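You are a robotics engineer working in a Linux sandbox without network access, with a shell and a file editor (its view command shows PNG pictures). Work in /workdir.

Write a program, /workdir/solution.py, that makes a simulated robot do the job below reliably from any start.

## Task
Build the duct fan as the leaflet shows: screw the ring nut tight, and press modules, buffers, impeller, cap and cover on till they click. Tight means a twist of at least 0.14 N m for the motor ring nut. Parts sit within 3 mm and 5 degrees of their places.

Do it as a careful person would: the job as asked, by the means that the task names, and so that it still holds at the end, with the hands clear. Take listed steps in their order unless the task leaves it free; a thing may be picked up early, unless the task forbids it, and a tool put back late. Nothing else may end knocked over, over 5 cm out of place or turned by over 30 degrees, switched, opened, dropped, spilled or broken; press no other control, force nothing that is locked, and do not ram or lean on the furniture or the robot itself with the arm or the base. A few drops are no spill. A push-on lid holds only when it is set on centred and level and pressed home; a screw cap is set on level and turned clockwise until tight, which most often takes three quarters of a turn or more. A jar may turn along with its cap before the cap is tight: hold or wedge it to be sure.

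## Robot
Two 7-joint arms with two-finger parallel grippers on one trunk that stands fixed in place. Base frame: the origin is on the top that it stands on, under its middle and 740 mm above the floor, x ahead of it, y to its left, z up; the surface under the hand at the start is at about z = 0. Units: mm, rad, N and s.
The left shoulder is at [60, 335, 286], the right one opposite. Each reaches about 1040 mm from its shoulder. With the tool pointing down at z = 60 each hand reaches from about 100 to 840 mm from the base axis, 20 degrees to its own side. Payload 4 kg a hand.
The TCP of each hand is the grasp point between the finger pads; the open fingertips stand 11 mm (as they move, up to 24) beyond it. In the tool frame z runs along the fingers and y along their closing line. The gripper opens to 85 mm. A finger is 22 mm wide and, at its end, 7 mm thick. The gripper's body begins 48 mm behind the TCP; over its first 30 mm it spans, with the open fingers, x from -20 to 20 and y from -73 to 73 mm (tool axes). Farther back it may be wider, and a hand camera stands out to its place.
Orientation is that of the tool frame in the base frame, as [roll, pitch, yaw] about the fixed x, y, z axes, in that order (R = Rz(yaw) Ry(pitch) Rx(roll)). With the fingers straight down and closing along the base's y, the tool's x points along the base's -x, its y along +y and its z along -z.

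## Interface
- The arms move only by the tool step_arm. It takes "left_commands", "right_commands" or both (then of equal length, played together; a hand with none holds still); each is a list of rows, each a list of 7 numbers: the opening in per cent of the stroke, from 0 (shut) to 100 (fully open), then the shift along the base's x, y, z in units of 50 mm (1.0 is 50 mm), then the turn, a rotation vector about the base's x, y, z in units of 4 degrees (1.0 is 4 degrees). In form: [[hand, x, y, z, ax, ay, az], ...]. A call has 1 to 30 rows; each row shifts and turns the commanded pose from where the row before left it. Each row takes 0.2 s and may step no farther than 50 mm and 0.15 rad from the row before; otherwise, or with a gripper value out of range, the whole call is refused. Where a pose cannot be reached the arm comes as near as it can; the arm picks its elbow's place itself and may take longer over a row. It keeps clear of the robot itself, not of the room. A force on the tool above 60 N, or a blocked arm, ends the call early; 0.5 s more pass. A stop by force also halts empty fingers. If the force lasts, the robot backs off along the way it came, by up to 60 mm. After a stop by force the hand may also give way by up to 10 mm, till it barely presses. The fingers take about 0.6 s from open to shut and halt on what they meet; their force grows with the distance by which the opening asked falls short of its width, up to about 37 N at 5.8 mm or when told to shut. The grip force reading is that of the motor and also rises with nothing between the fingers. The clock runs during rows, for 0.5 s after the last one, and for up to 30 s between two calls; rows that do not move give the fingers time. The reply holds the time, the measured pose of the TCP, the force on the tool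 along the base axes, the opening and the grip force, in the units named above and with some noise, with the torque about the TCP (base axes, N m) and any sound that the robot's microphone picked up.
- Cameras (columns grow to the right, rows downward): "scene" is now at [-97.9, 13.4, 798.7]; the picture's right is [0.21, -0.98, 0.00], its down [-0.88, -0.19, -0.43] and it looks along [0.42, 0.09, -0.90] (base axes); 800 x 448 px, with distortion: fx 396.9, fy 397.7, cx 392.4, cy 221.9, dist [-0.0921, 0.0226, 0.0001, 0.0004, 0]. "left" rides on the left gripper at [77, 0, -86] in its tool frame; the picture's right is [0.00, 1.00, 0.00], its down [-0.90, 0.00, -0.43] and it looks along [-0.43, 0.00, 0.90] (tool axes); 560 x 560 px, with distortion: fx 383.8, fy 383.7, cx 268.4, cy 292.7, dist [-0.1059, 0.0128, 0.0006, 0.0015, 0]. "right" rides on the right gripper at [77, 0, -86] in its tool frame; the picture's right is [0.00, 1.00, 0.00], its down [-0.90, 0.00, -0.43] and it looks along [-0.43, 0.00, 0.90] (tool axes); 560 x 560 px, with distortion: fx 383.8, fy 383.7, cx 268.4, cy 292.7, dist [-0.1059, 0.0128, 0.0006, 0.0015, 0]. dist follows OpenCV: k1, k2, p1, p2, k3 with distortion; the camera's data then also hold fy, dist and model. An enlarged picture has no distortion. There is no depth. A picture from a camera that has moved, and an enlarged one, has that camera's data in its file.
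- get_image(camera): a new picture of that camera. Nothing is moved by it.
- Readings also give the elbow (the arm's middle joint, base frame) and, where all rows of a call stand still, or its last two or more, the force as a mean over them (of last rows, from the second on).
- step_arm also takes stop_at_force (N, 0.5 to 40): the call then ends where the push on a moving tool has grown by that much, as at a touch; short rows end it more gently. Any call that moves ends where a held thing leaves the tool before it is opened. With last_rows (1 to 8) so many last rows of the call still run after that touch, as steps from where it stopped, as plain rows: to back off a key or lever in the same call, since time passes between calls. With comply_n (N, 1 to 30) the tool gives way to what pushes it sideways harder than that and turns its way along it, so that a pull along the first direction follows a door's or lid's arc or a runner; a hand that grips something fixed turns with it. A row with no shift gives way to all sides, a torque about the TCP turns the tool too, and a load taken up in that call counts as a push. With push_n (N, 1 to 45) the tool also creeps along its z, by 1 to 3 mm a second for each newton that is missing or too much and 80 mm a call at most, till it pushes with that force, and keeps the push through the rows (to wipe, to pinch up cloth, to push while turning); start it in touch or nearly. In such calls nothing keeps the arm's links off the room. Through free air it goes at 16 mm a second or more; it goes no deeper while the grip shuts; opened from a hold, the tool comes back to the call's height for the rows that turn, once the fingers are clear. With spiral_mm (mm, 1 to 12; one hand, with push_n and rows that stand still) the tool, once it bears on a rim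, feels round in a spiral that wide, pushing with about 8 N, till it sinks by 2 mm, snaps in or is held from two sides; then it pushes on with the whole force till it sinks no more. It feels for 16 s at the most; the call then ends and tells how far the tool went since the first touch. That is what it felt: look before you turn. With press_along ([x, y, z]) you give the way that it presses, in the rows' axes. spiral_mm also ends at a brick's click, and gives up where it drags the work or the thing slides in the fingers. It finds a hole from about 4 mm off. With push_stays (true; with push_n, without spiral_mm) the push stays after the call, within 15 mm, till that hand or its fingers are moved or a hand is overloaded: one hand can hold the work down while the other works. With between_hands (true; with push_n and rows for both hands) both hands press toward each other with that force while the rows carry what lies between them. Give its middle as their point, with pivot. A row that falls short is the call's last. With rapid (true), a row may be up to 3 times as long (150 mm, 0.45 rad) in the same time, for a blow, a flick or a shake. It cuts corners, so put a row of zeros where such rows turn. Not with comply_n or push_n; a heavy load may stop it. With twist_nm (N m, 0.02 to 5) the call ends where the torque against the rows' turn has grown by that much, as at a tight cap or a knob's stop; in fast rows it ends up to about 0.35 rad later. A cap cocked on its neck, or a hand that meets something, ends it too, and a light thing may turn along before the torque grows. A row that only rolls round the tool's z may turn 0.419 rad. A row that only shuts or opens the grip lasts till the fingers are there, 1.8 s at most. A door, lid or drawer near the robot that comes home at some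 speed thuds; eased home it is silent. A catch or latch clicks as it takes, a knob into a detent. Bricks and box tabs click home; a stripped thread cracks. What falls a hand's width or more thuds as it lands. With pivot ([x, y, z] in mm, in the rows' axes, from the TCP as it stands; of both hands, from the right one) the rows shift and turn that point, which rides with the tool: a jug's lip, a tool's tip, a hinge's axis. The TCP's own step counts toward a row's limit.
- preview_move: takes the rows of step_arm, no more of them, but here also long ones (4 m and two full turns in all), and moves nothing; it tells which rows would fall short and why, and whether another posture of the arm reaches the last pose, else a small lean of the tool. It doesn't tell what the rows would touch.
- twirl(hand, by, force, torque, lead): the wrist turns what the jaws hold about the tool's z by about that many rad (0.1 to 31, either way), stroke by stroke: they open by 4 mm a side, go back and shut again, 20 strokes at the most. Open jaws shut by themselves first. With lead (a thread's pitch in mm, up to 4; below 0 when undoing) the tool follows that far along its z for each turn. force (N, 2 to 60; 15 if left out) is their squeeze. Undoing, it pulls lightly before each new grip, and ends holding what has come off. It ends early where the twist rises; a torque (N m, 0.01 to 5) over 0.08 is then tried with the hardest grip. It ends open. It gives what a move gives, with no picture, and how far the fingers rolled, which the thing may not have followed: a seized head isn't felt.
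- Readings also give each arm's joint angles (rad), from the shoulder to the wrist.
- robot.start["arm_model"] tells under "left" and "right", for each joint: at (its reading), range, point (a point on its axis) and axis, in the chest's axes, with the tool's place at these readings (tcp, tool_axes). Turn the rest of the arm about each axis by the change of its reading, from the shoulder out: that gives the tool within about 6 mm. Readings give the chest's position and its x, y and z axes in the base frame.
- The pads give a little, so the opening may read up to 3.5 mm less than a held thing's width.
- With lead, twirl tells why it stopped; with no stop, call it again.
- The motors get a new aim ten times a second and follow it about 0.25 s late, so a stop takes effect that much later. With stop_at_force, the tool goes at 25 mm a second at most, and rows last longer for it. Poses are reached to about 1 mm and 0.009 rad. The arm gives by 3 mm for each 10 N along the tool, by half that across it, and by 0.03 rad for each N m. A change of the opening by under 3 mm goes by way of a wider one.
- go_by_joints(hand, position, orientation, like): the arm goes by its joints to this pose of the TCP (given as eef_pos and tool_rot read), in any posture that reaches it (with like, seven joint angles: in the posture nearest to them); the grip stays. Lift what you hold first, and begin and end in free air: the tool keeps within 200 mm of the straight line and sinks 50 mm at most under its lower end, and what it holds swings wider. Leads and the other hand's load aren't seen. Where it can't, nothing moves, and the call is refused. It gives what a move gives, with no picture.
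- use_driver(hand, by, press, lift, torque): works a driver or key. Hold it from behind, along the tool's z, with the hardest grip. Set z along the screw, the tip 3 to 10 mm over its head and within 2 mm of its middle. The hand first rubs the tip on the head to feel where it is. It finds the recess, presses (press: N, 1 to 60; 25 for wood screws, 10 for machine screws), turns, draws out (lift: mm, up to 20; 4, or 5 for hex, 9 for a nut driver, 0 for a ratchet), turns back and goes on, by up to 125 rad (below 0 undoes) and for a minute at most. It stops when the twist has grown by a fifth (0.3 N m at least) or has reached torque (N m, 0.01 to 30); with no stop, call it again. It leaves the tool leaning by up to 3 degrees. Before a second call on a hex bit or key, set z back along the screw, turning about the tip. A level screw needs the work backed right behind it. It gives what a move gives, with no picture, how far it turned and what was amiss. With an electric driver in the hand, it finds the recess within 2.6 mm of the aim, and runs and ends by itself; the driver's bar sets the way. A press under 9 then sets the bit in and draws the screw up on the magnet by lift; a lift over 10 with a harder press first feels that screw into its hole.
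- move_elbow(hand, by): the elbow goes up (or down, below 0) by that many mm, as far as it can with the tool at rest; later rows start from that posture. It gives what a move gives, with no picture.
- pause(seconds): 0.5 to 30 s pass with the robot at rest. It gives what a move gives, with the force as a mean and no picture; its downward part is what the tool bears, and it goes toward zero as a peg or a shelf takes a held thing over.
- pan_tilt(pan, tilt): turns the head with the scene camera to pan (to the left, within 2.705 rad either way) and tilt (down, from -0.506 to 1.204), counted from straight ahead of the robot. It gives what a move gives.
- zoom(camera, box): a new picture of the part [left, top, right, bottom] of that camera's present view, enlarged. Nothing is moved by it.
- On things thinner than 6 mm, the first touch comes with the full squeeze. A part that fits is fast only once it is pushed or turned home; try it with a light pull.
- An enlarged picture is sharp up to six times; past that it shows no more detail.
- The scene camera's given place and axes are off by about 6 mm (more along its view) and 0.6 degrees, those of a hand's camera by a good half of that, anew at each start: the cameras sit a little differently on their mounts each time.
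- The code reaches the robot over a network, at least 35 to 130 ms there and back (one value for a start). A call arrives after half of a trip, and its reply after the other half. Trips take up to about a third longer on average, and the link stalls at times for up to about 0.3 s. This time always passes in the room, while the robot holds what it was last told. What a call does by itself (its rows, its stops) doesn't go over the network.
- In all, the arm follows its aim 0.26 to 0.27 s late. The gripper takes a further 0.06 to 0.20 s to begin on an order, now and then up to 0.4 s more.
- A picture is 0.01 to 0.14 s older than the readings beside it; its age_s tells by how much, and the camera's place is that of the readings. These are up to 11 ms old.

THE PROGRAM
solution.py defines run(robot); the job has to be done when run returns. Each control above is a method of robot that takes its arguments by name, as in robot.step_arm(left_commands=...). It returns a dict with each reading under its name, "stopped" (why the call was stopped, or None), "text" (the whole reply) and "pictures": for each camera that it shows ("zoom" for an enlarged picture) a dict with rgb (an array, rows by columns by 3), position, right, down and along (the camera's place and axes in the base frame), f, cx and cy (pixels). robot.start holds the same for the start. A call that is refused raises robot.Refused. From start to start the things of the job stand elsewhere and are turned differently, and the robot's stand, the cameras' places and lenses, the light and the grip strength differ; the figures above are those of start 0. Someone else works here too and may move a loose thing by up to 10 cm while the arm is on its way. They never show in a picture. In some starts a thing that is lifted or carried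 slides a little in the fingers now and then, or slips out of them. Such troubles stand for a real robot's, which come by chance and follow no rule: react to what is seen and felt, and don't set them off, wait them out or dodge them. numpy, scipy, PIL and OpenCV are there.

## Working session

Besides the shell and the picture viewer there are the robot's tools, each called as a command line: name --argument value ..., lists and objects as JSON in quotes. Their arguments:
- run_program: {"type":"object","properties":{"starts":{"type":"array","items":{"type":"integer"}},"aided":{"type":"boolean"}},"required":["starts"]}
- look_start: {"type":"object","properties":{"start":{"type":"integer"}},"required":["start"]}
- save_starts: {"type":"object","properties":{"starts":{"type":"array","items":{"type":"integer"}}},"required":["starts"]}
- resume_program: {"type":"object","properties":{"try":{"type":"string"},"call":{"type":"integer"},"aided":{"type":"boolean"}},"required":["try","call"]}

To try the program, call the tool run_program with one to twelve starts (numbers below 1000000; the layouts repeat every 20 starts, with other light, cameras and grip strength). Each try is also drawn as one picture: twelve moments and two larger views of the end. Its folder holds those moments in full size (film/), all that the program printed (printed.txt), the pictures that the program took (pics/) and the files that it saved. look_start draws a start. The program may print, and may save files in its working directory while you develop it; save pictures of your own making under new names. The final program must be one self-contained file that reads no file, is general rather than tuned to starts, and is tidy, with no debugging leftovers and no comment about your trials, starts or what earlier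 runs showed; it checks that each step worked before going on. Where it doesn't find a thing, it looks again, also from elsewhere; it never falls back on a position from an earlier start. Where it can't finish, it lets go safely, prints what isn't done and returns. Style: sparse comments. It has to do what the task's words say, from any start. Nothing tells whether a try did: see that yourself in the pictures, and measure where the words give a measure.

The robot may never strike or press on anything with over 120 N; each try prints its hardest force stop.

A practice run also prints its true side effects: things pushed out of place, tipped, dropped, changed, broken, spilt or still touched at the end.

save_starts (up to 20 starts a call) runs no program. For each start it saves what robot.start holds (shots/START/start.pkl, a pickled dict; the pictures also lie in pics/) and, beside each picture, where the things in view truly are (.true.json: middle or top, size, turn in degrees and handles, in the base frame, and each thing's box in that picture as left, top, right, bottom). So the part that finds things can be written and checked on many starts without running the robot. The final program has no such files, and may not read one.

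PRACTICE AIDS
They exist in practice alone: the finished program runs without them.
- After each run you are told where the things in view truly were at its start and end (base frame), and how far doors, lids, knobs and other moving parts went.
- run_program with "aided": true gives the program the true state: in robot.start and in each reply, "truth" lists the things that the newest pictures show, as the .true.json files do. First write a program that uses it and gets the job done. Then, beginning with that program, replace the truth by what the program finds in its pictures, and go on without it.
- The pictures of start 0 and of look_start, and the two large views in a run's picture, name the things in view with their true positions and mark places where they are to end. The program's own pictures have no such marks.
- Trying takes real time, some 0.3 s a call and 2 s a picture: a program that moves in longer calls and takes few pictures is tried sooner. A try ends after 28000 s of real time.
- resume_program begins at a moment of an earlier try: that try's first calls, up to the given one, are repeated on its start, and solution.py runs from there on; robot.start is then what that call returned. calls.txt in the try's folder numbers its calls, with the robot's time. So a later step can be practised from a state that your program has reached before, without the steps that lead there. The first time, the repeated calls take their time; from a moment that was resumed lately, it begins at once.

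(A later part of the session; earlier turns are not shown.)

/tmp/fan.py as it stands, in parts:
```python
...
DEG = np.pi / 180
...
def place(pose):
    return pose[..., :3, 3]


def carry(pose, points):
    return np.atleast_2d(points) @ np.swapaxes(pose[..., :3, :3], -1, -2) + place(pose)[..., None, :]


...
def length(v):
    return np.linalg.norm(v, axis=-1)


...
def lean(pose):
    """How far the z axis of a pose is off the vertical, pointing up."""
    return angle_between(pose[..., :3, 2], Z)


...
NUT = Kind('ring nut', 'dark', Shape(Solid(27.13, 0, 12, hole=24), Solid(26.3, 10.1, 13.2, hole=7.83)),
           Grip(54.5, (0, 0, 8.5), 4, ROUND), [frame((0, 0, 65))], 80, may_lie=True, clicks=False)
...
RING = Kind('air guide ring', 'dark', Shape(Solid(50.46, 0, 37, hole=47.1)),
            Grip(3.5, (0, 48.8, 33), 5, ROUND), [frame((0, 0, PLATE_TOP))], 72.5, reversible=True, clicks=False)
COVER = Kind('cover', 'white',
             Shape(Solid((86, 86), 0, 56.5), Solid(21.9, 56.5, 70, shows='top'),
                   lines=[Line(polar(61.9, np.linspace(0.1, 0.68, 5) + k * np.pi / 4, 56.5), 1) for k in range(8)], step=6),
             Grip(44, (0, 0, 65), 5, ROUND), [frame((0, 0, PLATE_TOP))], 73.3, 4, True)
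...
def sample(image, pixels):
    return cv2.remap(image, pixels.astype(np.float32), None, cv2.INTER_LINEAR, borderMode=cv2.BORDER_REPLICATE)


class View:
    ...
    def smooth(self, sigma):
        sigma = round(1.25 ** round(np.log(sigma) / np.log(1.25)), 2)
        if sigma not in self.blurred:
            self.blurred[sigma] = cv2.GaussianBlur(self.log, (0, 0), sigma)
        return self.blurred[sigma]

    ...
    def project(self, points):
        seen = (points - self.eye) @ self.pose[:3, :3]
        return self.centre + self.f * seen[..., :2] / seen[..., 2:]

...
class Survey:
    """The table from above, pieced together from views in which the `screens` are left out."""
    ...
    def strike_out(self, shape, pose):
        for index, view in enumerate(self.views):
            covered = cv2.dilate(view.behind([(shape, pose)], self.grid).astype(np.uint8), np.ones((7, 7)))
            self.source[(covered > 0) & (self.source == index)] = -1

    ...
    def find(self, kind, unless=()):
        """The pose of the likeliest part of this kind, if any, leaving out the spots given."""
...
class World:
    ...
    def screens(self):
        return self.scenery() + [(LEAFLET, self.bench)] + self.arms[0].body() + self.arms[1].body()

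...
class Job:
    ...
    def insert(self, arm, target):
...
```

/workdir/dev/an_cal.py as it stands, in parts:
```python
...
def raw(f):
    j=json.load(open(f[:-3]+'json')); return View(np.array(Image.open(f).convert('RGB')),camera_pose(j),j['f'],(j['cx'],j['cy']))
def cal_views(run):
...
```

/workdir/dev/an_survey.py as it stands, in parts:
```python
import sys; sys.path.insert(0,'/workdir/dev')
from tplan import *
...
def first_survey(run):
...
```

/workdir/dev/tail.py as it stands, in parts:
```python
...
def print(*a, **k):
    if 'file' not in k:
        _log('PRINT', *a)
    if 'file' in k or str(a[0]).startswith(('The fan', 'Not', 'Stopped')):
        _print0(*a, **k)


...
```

```bash
cd /workdir; export OMP_NUM_THREADS=1; cat > /tmp/t4.py <<'E'
import sys; sys.path.insert(0,'/workdir/dev')
from an_survey import *
from an_cal import cal_views
M=np.array([(1,-1,0),(0,-1,1),(1/3,)*3]).T
for run in ['runs/028_start41','runs/028_start46','runs/027_start47','runs/028_start59']:
    w,T,views=first_survey(run)
    for side,(files,h) in cal_views(run).items():
        v=raw(files[0]); g=np.stack(np.meshgrid(np.arange(-80,81,4),np.arange(-80,81,4),[70.]),-1)[:,:,0]+place(w.bench)
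        c=np.median((sample(v.smooth(1.),v.project(g))@M).reshape(-1,3),0)
        g=np.stack(np.meshgrid(np.arange(-60,61,4),np.r_[-130:-110:4,110:130:4],[9.]),-1)[:,:,0]+place(w.bench)
        b=np.median((sample(v.smooth(1.),v.project(g))@M).reshape(-1,3),0)
        print(run[5:],side,c-b+[-0.115,0.15,0])
    for v in views: v.screens=w.screens()
    s=Survey(views,w.bench)
    for kind in COVER,RING,NUT,NUT:
        p=s.find(kind)
        if p is None: continue
        if kind is NUT: m=carry(p,kind.shape.middle)[0]; print('   nut',m,round(lean(p)/DEG),round(s.dbg,2),min(((round(length(m-t['centre'])),t['name']) for t in T if 'centre' in t)))
        s.strike_out(kind.shape,p)
E
timeout 500 python3 /tmp/t4.py
```

```text
028_start41 left [-0.   -0.01  0.4 ]
028_start41 right [-0.   -0.01  0.52]
   nut [ 261.66 -143.1    15.6 ] 0 0.83 (4, 'motor ring nut')
   nut [266.61 -70.79  36.33] 92 0.88 (72, 'motor ring nut')
028_start46 left [-0.   -0.01  0.43]
028_start46 right [ 0.   -0.01  0.49]
   nut [ 177.37 -115.56    6.6 ] 0 0.8 (11, 'motor ring nut')
   nut [266.7  -70.59  36.13] 90 0.75 (111, 'motor ring nut')
027_start47 left [ 0.   -0.01  0.43]
027_start47 right [ 0.   -0.01  0.53]
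   nut [181.63 224.99   6.61] 0 0.66 (8, 'motor ring nut')
   nut [254.54  27.93  36.29] 89 0.8 (120, 'fan housing')
028_start59 left [-0.   -0.01  0.46]
028_start59 right [-0.01 -0.    0.52]
   nut [504.29   1.52  15.61] 0 0.81 (9, 'motor ring nut')
   nut [248.65 -74.23  36.56] 96 0.69 (125, 'fan housing')
```

```bash
cd /workdir && wc -l src/*.py && cat src/a_geom.py src/b_models.py
```

```text
  243 src/a_geom.py
  130 src/b_models.py
  334 src/c_vision.py
  306 src/d_arm.py
  247 src/e_world.py
  160 src/f_plan.py
  298 src/g_job.py
 1718 total
"""Builds the duct fan. Every part is found by eye, measured in the fingers and fitted by feel.

Lengths are in mm, angles in rad, poses are 4 x 4 matrices in the base frame.
"""
import re
from dataclasses import dataclass
from functools import lru_cache
from itertools import combinations, islice, product

import cv2
import numpy as np
from scipy.optimize import least_squares
from scipy.spatial.transform import Rotation

X, Y, Z = np.eye(3)
DEG = np.pi / 180


class Trouble(Exception):
    """A step did not work out."""


class Blocked(Trouble):
    """The arm cannot go where it is asked to, and has not moved there."""


class Missing(Trouble):
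    """A part is nowhere to be seen."""


# ---------------------------------------------------------------- geometry

def frame(position=(0, 0, 0), turn=(0, 0, 0)):
    """Poses from positions and rotation vectors."""
    position, turn = np.broadcast_arrays(np.asarray(position, float), np.asarray(turn, float))
    pose = np.zeros(position.shape[:-1] + (4, 4))
    pose[..., :3, :3] = Rotation.from_rotvec(np.array(turn).reshape(-1, 3)).as_matrix().reshape(turn.shape + (3,))
    pose[..., :3, 3] = position
    pose[..., 3, 3] = 1
    return pose


def about(axis, angles):
    return frame(turn=np.multiply.outer(angles, axis))


def spins(count, period=2 * np.pi):
    return about(Z, np.arange(count) * period / count)


def from_axes(position, axes):
    return frame(position, Rotation.from_matrix(np.array(axes, float).T).as_rotvec())


def products(*poses):
    """Every product of one pose from each of the sets."""
    result = np.eye(4)[None]
    for factor in poses:
        result = (result[:, None] @ np.reshape(factor, (1, -1, 4, 4))).reshape(-1, 4, 4)
    return result


inv = np.linalg.inv


def place(pose):
    return pose[..., :3, 3]


def carry(pose, points):
    return np.atleast_2d(points) @ np.swapaxes(pose[..., :3, :3], -1, -2) + place(pose)[..., None, :]


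def raised(pose, by):
    return frame(np.multiply.outer(by, Z)) @ pose


def rotation_of(pose):
    return Rotation.from_matrix(pose[..., :3, :3]).as_rotvec()


def length(v):
    return np.linalg.norm(v, axis=-1)


def unit(v):
    return v / (length(v)[..., None] + 1e-12)


def dot(a, b):
    return np.sum(a * b, -1)


def angle_between(a, b):
    return np.arccos(np.clip(dot(unit(a), unit(b)), -1, 1))


def angle_about(axis, a, b):
    return np.arctan2(dot(axis, np.cross(a, b)), dot(a, b) - dot(a, axis) * dot(b, axis))


def pointing(position, way):
    """The pose at a position whose z axis is turned the shortest way to point along `way`."""
    return frame(position, unit(np.cross(Z, way) + 1e-9 * X) * angle_between(Z, way))


def lean(pose):
    """How far the z axis of a pose is off the vertical, pointing up."""
    return angle_between(pose[..., :3, 2], Z)


def outline(size, count):
    """Points, tangents and outward normals round a circle (a radius) or a rectangle (two half sides)."""
    if np.isscalar(size):
        a = np.arange(count) * 2 * np.pi / count
        normal = np.c_[np.cos(a), np.sin(a), 0 * a]
        points = normal * size
    else:
        normal = np.repeat([X, Y, -X, -Y], count // 4, axis=0)
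        along = np.tile(np.linspace(-0.85, 0.85, count // 4), 4)
        points = (normal + np.cross(Z, normal) * along[:, None]) * [*size, 0]
    return points, np.cross(Z, normal), normal


def outside(size, x, y):
    return np.hypot(x, y) - size if np.isscalar(size) else np.maximum(abs(x) - size[0], abs(y) - size[1])


@dataclass
class Solid:
    """An upright cylinder or box, perhaps hollow. It `shows` all its edges, only a bright top, or nothing."""
    size: object
    low: float
    high: float
    hole: object = None
    at: tuple = (0, 0)
    shows: str = 'all'
    opaque: bool = True

    def distance(self, points):
        x, y, z = points[..., 0] - self.at[0], points[..., 1] - self.at[1], points[..., 2]
        side = outside(self.size, x, y)
        if self.hole is not None:
            side = np.maximum(side, -outside(self.hole, x, y))
        end = np.maximum(self.low - z, z - self.high)
        return np.hypot(np.maximum(side, 0), np.maximum(end, 0)) + np.minimum(np.maximum(side, end), 0)

    def corners(self):
        if np.isscalar(self.size):
            ring = outline(self.size, 16)[0]
        else:
            ring = np.array([(x, y, 0) for x in (-1, 0, 1) for y in (-1, 0, 1) if x or y]) * [*self.size, 0]
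        return np.vstack([ring + [*self.at, z] for z in (self.low, self.high)])

    def edges(self, eyes, step):
        """Yields points on the edges, their tangents, and the way to the darker side where that is known."""
        if self.shows == 'nothing':
            return
        top = self.shows == 'top'
        for size, sign in (self.size, 1), (self.hole, -1):
            if size is not None:
                points, tangents, normals = outline(size, 4 * max(4, round(1.6 * np.mean(size) / step)))
                for z in [self.high] if top else [self.low, self.high]:
                    yield points + [*self.at, z], tangents, normals * sign * top
        if not top:
            if np.isscalar(self.size):
                way = eyes[:, :2] - self.at
                spread = np.arccos(np.minimum(1, self.size / length(way)))
                a = np.arctan2(way[:, 1], way[:, 0]) + np.outer([-1, 1], spread)
                feet = self.size * np.stack([np.cos(a), np.sin(a), 0 * a], -1)[:, :, None]
            else:
                feet = np.array([(x, y, 0) for x in (-1, 1) for y in (-1, 1)]) * [*self.size, 0]
            for foot in feet:
                yield foot + [*self.at, 0] + np.outer(np.arange(self.low + step / 2, self.high, step), Z), Z, 0 * Z


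def polar(radius, angle, z):
    return np.stack(np.broadcast_arrays(radius * np.cos(angle), radius * np.sin(angle), z), -1)


@dataclass
class Line:
    """An edge drawn through some points. Seen from above, it is `darker` to its left (1) or its right (-1)."""
    points: np.ndarray
    darker: int = 0

    def edges(self, eyes, step):
        for start, end in zip(self.points, self.points[1:]):
            count = max(1, round(length(end - start) / step))
            tangent = unit(end - start)
            yield np.linspace(start, end, 2 * count + 1)[1::2], tangent, self.darker * np.cross(Z, tangent)


class Shape:
    def __init__(self, *solids, lines=(), step=None):
        self.solids, self.lines = solids, tuple(lines)
        self.corners = np.vstack([solid.corners() for solid in solids])
        self.middle = (self.corners.min(0) + self.corners.max(0)) / 2
        self.radius = length(self.corners - self.middle).max()
        self.step = step or self.radius / 12

    def distance(self, points):
        return np.min([solid.distance(points) for solid in self.solids], axis=0)

    def edges(self, eyes):
        """The edges as seen from each of the eyes, and an evenly spaced choice of their points in sight."""
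        pieces = [np.broadcast_arrays(*piece, eyes[:, None])[:3]
                  for source in self.solids + self.lines for piece in source.edges(eyes, self.step)]
        points, tangents, darker = (np.concatenate(column, 1) for column in zip(*pieces))
        steps = np.geomspace(1, self.radius, 14)[:, None]
        rays = points[:, :, None] + unit(eyes[:, None] - points)[:, :, None] * steps
        clear = np.min([solid.distance(rays) for solid in self.solids if solid.opaque], axis=(0, 3)) > -0.08
        broadside = length(np.cross(tangents, unit(eyes[:, None] - points)))
        return points, tangents, darker, clear & (np.arange(points.shape[1]) * 0.618 % 1 < 1.3 * broadside)


def turned_over(shape):
    return frame(shape.middle, np.pi * Y) @ frame(-shape.middle)


def clearance(things, points, cap=40.0):
    """Distance of each point from the nearest of the (shape, pose) things, up to a cap."""
    flat = points.reshape(-1, 3)
    result = np.full(len(flat), cap)
    for shape, pose in things:
        near = length(flat - carry(pose, shape.middle)[0]) < shape.radius + cap
        if near.any():
            result[near] = np.minimum(result[near], shape.distance(carry(inv(pose), flat[near])))
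    return result.reshape(points.shape[:-1])


def gap(shape, poses, things):
    """How near the shape, at each of the poses, comes to the things."""
    room = clearance(things, carry(poses, shape.corners)).min(1)
    marks = np.vstack([carry(pose, other.corners) for other, pose in things])
    marks = marks[length(marks - place(poses).mean(0)) < 130 + length(np.ptp(place(poses), axis=0)) / 2]
    return np.minimum(room, clearance([(shape, np.eye(4))], carry(inv(poses), marks)).min(1, initial=np.inf))


def hidden(things, points, eye):
    """Whether one of the things is at each point or between it and the eye."""
    rays = points[:, None] + unit(eye - points)[:, None] * np.r_[0:12:2, 12:120:4][:, None]
    return clearance(things, rays, 1.0).min(1) < 0.4


# ---------------------------------------------------------------- the things

@dataclass
class Grip:
    """Pads `width` apart, centred on `centre`, with the fingertips `depth` beyond it."""
    width: float
    centre: tuple
    depth: float
    turns: np.ndarray


@dataclass(eq=False)
class Kind:
    """A part, with its origin under the middle of its foot.

    It meets its seat when its foot is at the height `entry`. It looks the same in so many
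    `folds` of a turn (0: it is round), and if `keyed` it only fits in those.
    """
    name: str
    colour: str
    shape: Shape
    grip: Grip
    seats: list
    entry: float
    folds: int = 0
    keyed: bool = False
    spare_grips: tuple = ()
    may_lie: bool = False
    reversible: bool = False
    clicks: bool = True


ROUND, ACROSS, ENDS = spins(24), spins(2), spins(2) @ about(Z, np.pi / 2)
BOARD_TOP, PLATE_TOP = 9, 68
PEGS = [(x, y) for x in (-66, 66) for y in (-66, 66)]


def module(name, colour, half, seat, screws=()):
    slots = [side * (half - 3.5 - 2.5 * k) for side in (-1, 1) for k in range(3) if not screws]
    vents = [Line(np.array([(x + 0.53 * edge, y, 22) for y in (-6, 6)]), edge) for x in slots for edge in (-1, 1)]
    heads = [Solid(3.2, 22, 22.8, at=(x, 0)) for x in screws] or [Solid(5.05, 22, 22.7, shows='top')]
    shape = Shape(Solid((half - 0.23, 8.75), 0, 22), *heads, lines=vents)
    spare = Grip(18, (0, 0, 11), 4, ACROSS), Grip(2 * half, (0, 0, 11), 4, ENDS)
    return Kind(name, colour, shape, Grip(18, (0, 0, 15), 5, ACROSS), [seat], 74.2, 2, True, spare, True)


def blade(angle):
    sweep = np.linspace(-1, 1, 6)
    return Line(np.vstack([polar(25, angle - 0.29, 3), polar(44, angle + 0.35 * sweep, 7.4 + 5.25 * sweep),
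                           polar(25, angle + 0.29, 11.8)]))


MOTOR = Kind('motor', 'steel',
             Shape(Solid(22, 0, 12.4), Solid(22, 12.4, 28.2), Solid(22, 28.2, 41.5), Solid(20.5, 41.5, 42.4, shows='top'),
                   Solid(5.85, 42.4, 47.2), Solid(2.95, 47.2, 78.5)),
             Grip(6, (0, 0, 62), 11, ROUND), [frame((0, 0, 33))], 64,
             spare_grips=(Grip(44, (0, 0, 26), 8, ROUND),), may_lie=True, clicks=False)
NUT = Kind('ring nut', 'dark', Shape(Solid(27.13, 0, 12, hole=24), Solid(26.3, 10.1, 13.2, hole=7.83)),
           Grip(54.5, (0, 0, 8.5), 4, ROUND), [frame((0, 0, 65))], 80, may_lie=True, clicks=False)
TERMINAL = module('terminal block', 'orange', 20, frame((67, 0, PLATE_TOP), Z * np.pi / 2), screws=(-13, 0, 13))
HUMIDITY = module('humidity module', 'blue', 16, frame((0, -67, PLATE_TOP)))
TIMER = module('timer module', 'green', 24, frame((0, 67, PLATE_TOP)))
BUFFER = Kind('rubber buffer', 'black', Shape(Solid(8.92, 0, 15.8, hole=3.73)),
              Grip(18, (0, 0, 12), 5, ROUND), [frame((*peg, PLATE_TOP)) for peg in PEGS], 79,
              may_lie=True, reversible=True)
IMPELLER = Kind('impeller', 'teal',
                Shape(Solid(19.85, 0, 24, shows='top'), Solid(3.25, 24, 24.1),
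                      Solid(44, 0, 13, hole=19, shows='nothing', opaque=False),
                      lines=map(blade, np.arange(7) * 2 * np.pi / 7)),
                Grip(39.5, (0, 0, 19.5), 4.5, ROUND), [frame((0, 0, 80))], 112, 7)
CAP = Kind('shaft cap', 'red', Shape(Solid(12, 0, 9.75), Solid(9, 9.75, 14, shows='top')),
           Grip(24, (0, 0, 8), 4, ROUND), [frame((0, 0, 104))], 112, may_lie=True)
RING = Kind('air guide ring', 'dark', Shape(Solid(50.46, 0, 37, hole=47.1)),
            Grip(3.5, (0, 48.8, 33), 5, ROUND), [frame((0, 0, PLATE_TOP))], 72.5, reversible=True, clicks=False)
COVER = Kind('cover', 'white',
             Shape(Solid((86, 86), 0, 56.5), Solid(21.9, 56.5, 70, shows='top'),
                   lines=[Line(polar(61.9, np.linspace(0.1, 0.68, 5) + k * np.pi / 4, 56.5), 1) for k in range(8)], step=6),
             Grip(44, (0, 0, 65), 5, ROUND), [frame((0, 0, PLATE_TOP))], 73.3, 4, True)
ORDER = MOTOR, NUT, TERMINAL, HUMIDITY, TIMER, BUFFER, IMPELLER, CAP, RING, COVER

HOUSING = Shape(Solid((86, 86), 0, PLATE_TOP, hole=46.85, shows='nothing'),
                Solid((82.4, 82.4), PLATE_TOP, 73.3, (80.3, 80.3), shows='top'),
                Solid(52.97, PLATE_TOP, 72.5, 50.85, shows='top'),
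                Solid(25.46, 0, 63.9, 22.13, shows='top'),
                Solid((11.77, 22.64), PLATE_TOP, 74.2, (9.33, 20.27), (67, 0), 'top'),
                Solid((18.54, 11.77), PLATE_TOP, 74.2, (16.29, 9.33), (0, -67), 'top'),
                Solid((26.53, 11.77), PLATE_TOP, 74.2, (24.28, 9.33), (0, 67), 'top'),
                *(Solid(3.15, PLATE_TOP, 78.7, at=peg, shows='top') for peg in PEGS), step=5)
CRADLE = Shape(*(Solid((26, 26), 0, PLATE_TOP, at=(x, y)) for x in (-73, 73) for y in (-73, 73)))
BOARD = Solid((180, 450), -50, BOARD_TOP, at=(50, 0))
BENCH = Shape(BOARD, Solid((1500, 1500), -100, 0))
WALLS = Shape(Solid((1000, 1500), 0, 1500, hole=(900, 648), at=(-430, 0)))
LEAFLET = Shape(*(Solid((115 - 0.35 * z, 250), 0, z + 68, at=(350 + 0.35 * z, 0)) for z in range(0, 270, 68)))
POLE = Shape(Solid((40, 20), 0, 400, at=(-22, 0)), Solid((95, 40), 400, 900, at=(-95, 0)))
POLE_FOOT = Shape(Solid(47, 0, 70), Solid((80, 24), 75, 130))

# Logarithmic red and blue against green, and the range of brightness against that of the board.
COLOURS = {'board': (-0.115, 0.15, -3, 3), 'wood': (0.175, -0.28, -3, 3), 'steel': (0, 0, -0.7, 3),
           'dark': (0, 0, -3, 0.2), 'black': (0, 0, -3, -0.6), 'white': (0, 0, 0.35, 3),
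           'blue': (-0.3, 0.38, -3, 3), 'green': (-0.46, -0.36, -3, 3), 'red': (1.08, 0.06, -3, 3),
           'teal': (-0.62, 0.05, -3, 3), 'orange': (0.6, -0.65, -3, 3)}


def tip(width):
    """How far the fingertips stand beyond the TCP at an opening."""
    return 11 + (np.sqrt(57.1 ** 2 - (width / 2 - 4.9) ** 2) - 43) * 13 / 13.9


@lru_cache(None)
def fingers(width):
    end = tip(width)
    blocks = [(11, 0, 7.5, 37.5, 0), (11, 7.5, 15, 37.5, 7), (19.5, 0, 33, 57, 36)]
    return Shape(Solid((20, 73), -100, -48),
                 *(Solid((half, (far - near) / 2), end - back, end - front, at=(0, side * (width + near + far) / 2))
                   for half, near, far, back, front in blocks for side in (-1, 1)))


WRIST = Shape(Solid(38, -170, -100), Solid(42, -260, -215), Solid((18, 14), -121, -83, at=(82, 0)),
              Solid((19, 46), -168, -142, at=(54, 0)), Solid((14, 15), -125, -82, at=(-43, 0)))


@lru_cache(None)
def hand(width):
    return Shape(*fingers(width).solids, *WRIST.solids)


DOWN = about(Y, np.pi)
CLUTTER = 100  # no loose part stands higher
```

```bash
cd /workdir && cat src/c_vision.py
```

```text
# ---------------------------------------------------------------- pictures

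def camera_pose(picture):
    return from_axes(picture['position'], [picture[axis] for axis in ('right', 'down', 'along')])


def ball(centre, radius):
    return centre + radius * np.vstack([outline(1.0, 8)[0], Z * 0.7, -Z * 0.7])


def sample(image, pixels):
    return cv2.remap(image, pixels.astype(np.float32), None, cv2.INTER_LINEAR, borderMode=cv2.BORDER_REPLICATE)


class View:
    """A picture without distortion. The things in `screens` may hide what is looked at."""

    def __init__(self, rgb, pose, f, centre):
        self.rgb, self.pose, self.f, self.centre = rgb, pose, f, np.array(centre, float)
        self.log = np.log(rgb.astype(np.float32) + 14)
        self.screens = []
        self.blurred = {}

    def smooth(self, sigma):
        sigma = round(1.25 ** round(np.log(sigma) / np.log(1.25)), 2)
        if sigma not in self.blurred:
            self.blurred[sigma] = cv2.GaussianBlur(self.log, (0, 0), sigma)
        return self.blurred[sigma]

    @property
    def eye(self):
        return place(self.pose)

    def project(self, points):
        seen = (points - self.eye) @ self.pose[:3, :3]
        return self.centre + self.f * seen[..., :2] / seen[..., 2:]

    def ray(self, pixels):
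        flat = (pixels - self.centre) / self.f
        return unit(flat @ self.pose[:3, :2].T + self.pose[:3, 2])

    def at_height(self, pixels, z):
        ray = self.ray(pixels)
        return self.eye + ray * ((z - self.eye[2]) / ray[..., 2])[..., None]

    def scale(self, point):
        """Pixels per mm at a point."""
        return self.f / dot(point - self.eye, self.pose[:3, 2])

    def holds(self, pixels):
        return ((pixels > 3) & (pixels < np.array(self.rgb.shape[1::-1]) - 4)).all(-1)

    def behind(self, things, points):
        """Which of the points are seen within the outline of one of the things."""
        mask = np.zeros(self.rgb.shape[:2], np.uint8)
        for shape, pose in things:
            for solid in shape.solids:
                corners = carry(pose, solid.corners())
                if self.scale(corners).min() > 0:
                    cv2.fillConvexPoly(mask, cv2.convexHull(self.project(corners).clip(-9999, 9999).astype(np.int32)), 1)
        return sample(mask, self.project(points)) > 0

    def edges(self, shape, poses):
        """For each pose: edge points, their pixels, the normals there, the side that is darker, and what is in sight."""
        points, tangents, darker, shown = shape.edges(carry(inv(poses), self.eye[None])[:, 0])
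        pixels = self.project(carry(poses, points))
        normals = unit(self.project(carry(poses, points + 0.1 * tangents)) - pixels)[..., ::-1] * [1, -1]
        polarity = np.sign(dot(self.project(carry(poses, points + 0.1 * darker)) - pixels, normals))
        return points, pixels, normals, polarity, shown

    def match(self, shape, poses, reach, grain=None):
        """How well the edges of each pose show in the picture when shifted by up to `reach` mm.

        Gives the scores by shift, and the shifts in pixels.
        """
        grain = grain or shape.radius / 22
        pitch = max(1.0, grain * self.scale(carry(poses[0], shape.middle)[0]))
        _, pixels, normals, polarity, shown = self.edges(shape, poses)
        shown &= self.holds(pixels)
        span = int(np.ceil(reach * self.scale(carry(poses[0], shape.middle)[0]) / pitch))
        low = pixels.min((0, 1)) - (span + 2) * pitch
        cells = np.round((pixels - low) / pitch).astype(int)
        grid = low + pitch * np.stack(np.meshgrid(*map(np.arange, cells.max((0, 1)) + span + 3)), -1)
        image = sample(self.smooth(max(0.6, 0.55 * pitch)), grid)
        down, right = np.gradient(image, axis=(0, 1))
        responses = []
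        for a in np.arange(12) * np.pi / 12:
            across, along = right * np.cos(a) + down * np.sin(a), down * np.cos(a) - right * np.sin(a)
            strength = np.maximum(length(across) - 1.5 * length(along), 0) * self.holds(grid)
            strength = (0.5 * strength / (strength + 0.04) + 0.6 * strength / (strength + 0.25)).astype(np.float32)
            responses.append([strength, strength * (across.sum(2) < 0), strength * (across.sum(2) > 0)])
        responses = np.array([[cv2.GaussianBlur(r, (0, 0), 0.8) for r in trio] for trio in responses])
        windows = np.lib.stride_tricks.sliding_window_view(responses, (2 * span + 1,) * 2, axis=(2, 3))
        turn = np.round(np.arctan2(normals[..., 1], normals[..., 0]) * 12 / np.pi).astype(int) % 24
        sides = (polarity * np.where(turn < 12, 1, -1)).astype(int)
        scores = [(windows[t[s] % 12, side[s], c[s, 1] - span, c[s, 0] - span].sum(0) - 0.1 * s.sum()) / len(s)
                  for t, side, c, s in zip(turn, sides, cells, shown)]
        shifts = np.stack(np.meshgrid(*[np.arange(-span, span + 1) * pitch] * 2), -1)
        return np.reshape(scores, (len(poses), -1)), shifts.reshape(-1, 2)

    def nearest_edges(self, pixels, normals, polarity, reach, sigma):
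        """How far along each normal the picture has an edge, and how clear it is."""
        t = np.arange(-int(2 * reach / sigma) - 3, int(2 * reach / sigma) + 4) * sigma / 2
        lines = pixels[:, None] + t[:, None] * normals[:, None]
        aside = normals[:, None, ::-1] * [1, -1] * 2 * sigma
        profile = sum(sample(self.smooth(sigma), lines + k * aside) for k in (-1, 0, 1)) / 3
        slope, t = profile[:, 4:] - profile[:, :-4], t[2:-2]
        strength = length(slope) * (polarity[:, None] * slope.sum(2) <= 0)
        before, middle, after = strength[:, :-2], strength[:, 1:-1], strength[:, 2:]
        peaks = middle * ((middle >= before) & (middle > after))
        best = np.arange(len(pixels)), np.argmax(peaks / (peaks + 0.25) * np.exp(-(t[1:-1] / reach) ** 2), axis=1)
        vertex = (before - after)[best] / (2 * (before - 2 * middle + after)[best] - 1e-9)
        return t[1:-1][best[1]] + np.clip(vertex, -1, 1) * sigma / 2, peaks[best] ** 2 / (peaks[best] ** 2 + 0.07 ** 2)


@dataclass
class Fit:
    pose: np.ndarray
    support: float
    evidence: float


FREE = np.array([20, 20, 20, 0.5, 0.5, 0.5])
UPRIGHT = np.array([20, 20, 20, 0.002, 0.002, 0.5])
LEVEL = np.array([5, 5, 5, 0.01, 0.01, 0.01])


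def fit(shape, pose, views, reaches, slack=FREE, axes=np.eye(4)):
    """Moves the pose until the shape's edges lie on those in the views, sought within each reach in turn.

    `slack` is how far the pose is expected to shift and turn, along and about the given axes.
    Several views may each be off by a little.
    """
    stiffness = np.r_[slack, np.full(2 * len(views), 0.25 if len(views) > 1 else 0.001)] ** -2.0
    moved = np.zeros(len(stiffness))
    free = [None] * len(views)
    for turn, reach in enumerate(reaches):
        middle = carry(pose, shape.middle)[0]
        normal_matrix, pull, agreement = np.diag(stiffness), -moved * stiffness, []
        for index, view in enumerate(views):
            points, pixels, normals, polarity, shown = (a[0] for a in view.edges(shape, pose[None]))
            points = carry(pose, points)
            if turn in (0, len(reaches) // 2):
                free[index] = ~hidden(view.screens, points, view.eye)
            use = shown & free[index] & view.holds(pixels)
            if use.sum() < 8:
                continue
            points, pixels, normals, scale = points[use], pixels[use], normals[use], view.scale(middle)
            own = slice(6 + 2 * index, 8 + 2 * index)
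            sigma = max(0.8, 0.12 * scale, reach * scale / 10)
            offset, clear = view.nearest_edges(pixels + moved[own] * scale, normals, polarity[use],
                                               max(2.0, reach * scale), sigma)
            weight = clear / (1 + (offset / max(0.8, 0.45 * reach * scale)) ** 2) ** 2
            shifts = np.stack([dot(view.project(points + 0.01 * a) - pixels, normals) for a in np.eye(3)], -1)
            shifts /= 0.01 * scale
            rates = np.zeros((len(points), len(moved)))
            rates[:, :6] = np.c_[shifts @ axes[:3, :3], np.cross(points - middle, shifts) @ axes[:3, :3]]
            rates[:, own] = normals
            trust = weight / (0.5 + 0.5 * reach) ** 2
            normal_matrix += rates.T @ (rates * trust[:, None])
            pull += rates.T @ (trust * offset / scale)
            agreement.append(weight)
            view.dbg = pixels + moved[own] * scale, weight, moved[own] * scale  # DEV
        step = np.linalg.solve(normal_matrix, pull)
        moved += step
        pose = frame(middle + axes[:3, :3] @ step[:3], axes[:3, :3] @ step[3:6]) @ frame(-middle) @ pose
    agreement = np.concatenate([np.zeros(4), *agreement])
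    return Fit(pose, agreement.mean(), (agreement - 0.3).sum())


def crossing(views, pixels, guess):
    """The point nearest to the rays through one pixel of each view; the guess gives what they leave open."""
    across = [np.eye(3) - np.outer(ray, ray) for ray in map(View.ray, views, pixels)]
    pull = sum(a @ (view.eye - guess) for a, view in zip(across, views))
    return guess + np.linalg.solve(sum(across) + 1e-3 * np.eye(3), pull)


def search(shape, poses, views, reach, tries, slack=FREE, grain=None, axes=np.eye(4)):
    """Fits the shape from the most promising of the poses, each sought within `reach` mm; best fit first."""
    middles = carry(poses, shape.middle)[:, 0]
    scores, seen = 0, []
    for view in views:
        by_shift, shifts = view.match(shape, poses, reach, grain)
        scores = scores + by_shift.max(1)
        seen.append(view.project(middles) + shifts[by_shift.argmax(1)])
    size = grain or shape.radius / 22
    fits = []
    for index in np.argsort(-scores)[:tries]:
        pixels = [pixel[index] for pixel in seen]
        found = crossing(views, pixels, middles[index])
        reaches = np.geomspace(3.5 * size, 0.8, 9)
        fits.append(fit(shape, frame(found - middles[index]) @ poses[index], views, reaches, slack, axes))
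    return sorted(fits, key=lambda f: -f.evidence)


def sight_housing(view, housing):
    """The housing as it appears in one view, sought widely."""
    nearer = frame(np.outer(np.arange(-21, 22, 3.5), unit(view.eye - carry(housing, HOUSING.middle)[0])))
    starts = products(nearer, housing, about(Z, np.array([-0.8, 0, 0.8]) * DEG))
    found = search(HOUSING, starts, [view], 26, 3, LEVEL * 2, 0.7)[0]
    return fit(HOUSING, found.pose, [view], [1.2, 1, 0.8, 0.6, 0.6], LEVEL)


def calibrate(sightings, housing):
    """From (view, apparent pose) pairs of the housing: the correction to the camera's mount, and the true pose."""
    marks = np.vstack([outline(80.0, 8)[0], 0 * Z]) + 72 * Z

    def unknowns(x):
        return frame(x[:3], x[3:6] / 1000), housing @ frame(x[6:9], Z * x[9] / 1000)

    def misfit(x):
        correction, pose = unknowns(x)
        errors = [view.project(carry(view.pose @ inv(view.pose @ correction) @ pose, marks))
                  - view.project(carry(apparent, marks)) for view, apparent in sightings]
        return np.r_[np.ravel(errors), x[:6] / 15, x[8] / 1.5]

    return unknowns(least_squares(misfit, np.zeros(10), loss='soft_l1').x)


def postures(kind):
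    """The ways a part may lie, in groups: upright, propped up, on a side, upside down."""
    yaws = spins(round(36 / kind.folds), 2 * np.pi / kind.folds) if kind.folds else np.eye(4)[None]
    if kind is COVER:
        return [yaws, products(yaws, about(X, np.pi))]
    groups = [yaws, products(frame(turn=outline(15 * DEG, 8)[0]), yaws)]
    if kind.keyed:
        groups += [products(yaws, about(axis, np.pi / 2)) for axis in (X, -X, Y, -Y)]
    elif kind.may_lie:
        groups += [products(spins(12, np.pi), about(axis, np.pi / 2)) for axis in ([Y] if kind.reversible else [Y, -Y])]
    return groups if kind.reversible else groups + [products(yaws, about(X, np.pi))]


def resting(shape, poses, spot):
    """The poses, moved so that the shape's middle is over the spot and its lowest point level with it."""
    middles = carry(poses, shape.middle)[..., 0, :]
    lowest = carry(poses, shape.corners)[..., 2].min(-1)
    return frame(spot - middles * [1, 1, 0] - np.multiply.outer(lowest, Z)) @ poses


def recognise(kind, spot, views, reach, convincing):
    """The best fit of a part that lies near the spot, for each group of postures; the likeliest first."""
    upright, *others = (resting(kind.shape, group, spot) for group in postures(kind))
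    fits = search(kind.shape, upright, views, reach, 3, UPRIGHT)[:1]
    if fits[0].support < convincing:
        fits += [search(kind.shape, group, views, reach, 3)[0] for group in others]
    recognise.dbg = list(fits)  # DEV
    return sorted(fits, key=lambda f: -f.evidence - (10 + 0.1 * abs(f.evidence)) * (f is fits[0]))


def floor_at(bench, points):
    """The height of the board or the table under the points."""
    return BOARD_TOP * (BOARD.distance(carry(inv(bench), points) * [1, 1, 0]) < 0)


def level_with(view, housing):
    """The housing's pose, moved along the line of sight to its proper height."""
    plate = view.at_height(view.project(carry(housing, Z * PLATE_TOP)[0]), PLATE_TOP)
    return frame(plate * [1, 1, 0], rotation_of(housing) * Z)


def find_housing(view):
    """Looks for the housing all over a picture of the table."""
    fits = [search(HOUSING, products(frame((x, y, 0)), about(Z, np.array([-3, 0, 3]) * DEG)), [view], 60, 1, LEVEL, 2)[0]
            for x in (220, 320, 420) for y in range(-300, 301, 100)]
    return level_with(view, max(fits, key=lambda f: f.evidence).pose)


class Survey:
    """The table from above, pieced together from views in which the `screens` are left out."""
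    PITCH = 2.0

    def __init__(self, views, bench):
        self.views, self.bench = views, bench
        x, y = np.arange(-60, place(bench)[0] + 330, self.PITCH), place(bench)[1] + np.arange(-650, 650, self.PITCH)
        self.grid = np.stack(np.meshgrid(x, y, [12.0]), -1)[:, :, 0]
        on_board = floor_at(bench, self.grid)[..., None] > 0
        plain = np.where(on_board, [*COLOURS['board'][:2], 0], [*COLOURS['wood'][:2], 0.16])
        self.colour, self.source = plain.copy(), np.full(plain.shape[:2], -1)
        margin = np.zeros(plain.shape[:2])
        for index, view in enumerate(views):
            pixels = view.project(self.grid)
            inside = np.minimum(pixels, view.rgb.shape[1::-1] - pixels).min(-1) - 3
            inside *= (view.scale(self.grid) > 0) & ~view.behind(view.screens, self.grid)
            if (inside > 0).any():
                colour = sample(view.smooth(1.0), pixels) @ np.array([(1, -1, 0), (0, -1, 1), (1 / 3,) * 3]).T
                colour -= np.median((colour - plain)[inside > 0], axis=0)
                better = inside > margin
                self.colour[better], self.source[better], margin[better] = colour[better], index, inside[better]
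        shaded = self.colour[..., 2] < -0.3
        off_board = BOARD.distance(carry(inv(bench), self.grid)) > 4
        misfits = {name: length(self.colour[..., :2] - tint[:2]) for name, tint in COLOURS.items()}
        misfits['board'] += 0.2 * shaded + off_board
        self.nearest = np.min(list(misfits.values()), axis=0)

    def strike_out(self, shape, pose):
        for index, view in enumerate(self.views):
            covered = cv2.dilate(view.behind([(shape, pose)], self.grid).astype(np.uint8), np.ones((7, 7)))
            self.source[(covered > 0) & (self.source == index)] = -1

    def patches(self, kind):
        """Yields where the part's colour is densest: the density, the spot on the floor, and the view."""
        *tint, darkest, brightest = COLOURS[kind.colour]
        shade = self.colour[..., 2]
        mask = (length(self.colour[..., :2] - tint) <= self.nearest) & (darkest < shade) & (shade < brightest)
        mask = cv2.morphologyEx((mask & (self.source >= 0)).astype(np.float32), cv2.MORPH_OPEN, np.ones((2, 2)))
        size = kind.shape.radius / self.PITCH
        disc = cv2.getStructuringElement(cv2.MORPH_ELLIPSE, (2 * round(0.9 * size) + 1,) * 2)
        density = cv2.GaussianBlur(cv2.filter2D(mask, -1, disc / disc.sum()), (0, 0), size / 4)
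        while density.max() > 0.07:
            cell = np.unravel_index(density.argmax(), density.shape)
            distance = length(self.grid - self.grid[cell])
            view = self.views[self.source.flat[np.argmin(np.where(self.source >= 0, distance, np.inf))]]
            spot = view.at_height(view.project(self.grid[cell]), 5 + kind.shape.middle[2])
            yield density[cell], np.r_[spot[:2], floor_at(self.bench, spot[None])], view
            density[distance < 1.3 * kind.shape.radius] = 0

    def find(self, kind, unless=()):
        """The pose of the likeliest part of this kind, if any, leaving out the spots given."""
        best, best_score = None, 0.42
        patches = (patch for patch in self.patches(kind) if all(length(patch[1] - spot) > 25 for spot in unless))
        for density, spot, view in islice(patches, 6):
            found = recognise(kind, spot, [view], 4 + 0.45 * kind.shape.radius, 0.45)[0]
            score = found.support + 0.4 * min(density, 0.5)
            if score > best_score:
                middle = carry(found.pose, kind.shape.middle)[0]
                height = middle[2] - carry(found.pose, kind.shape.corners)[:, 2].min()
                under = view.at_height(view.project(middle), spot[2] + height) - height * Z
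                best, best_score = resting(kind.shape, found.pose, under), score
            if score > 0.68:
                break
        self.dbg = best_score  # DEV
        return best
```

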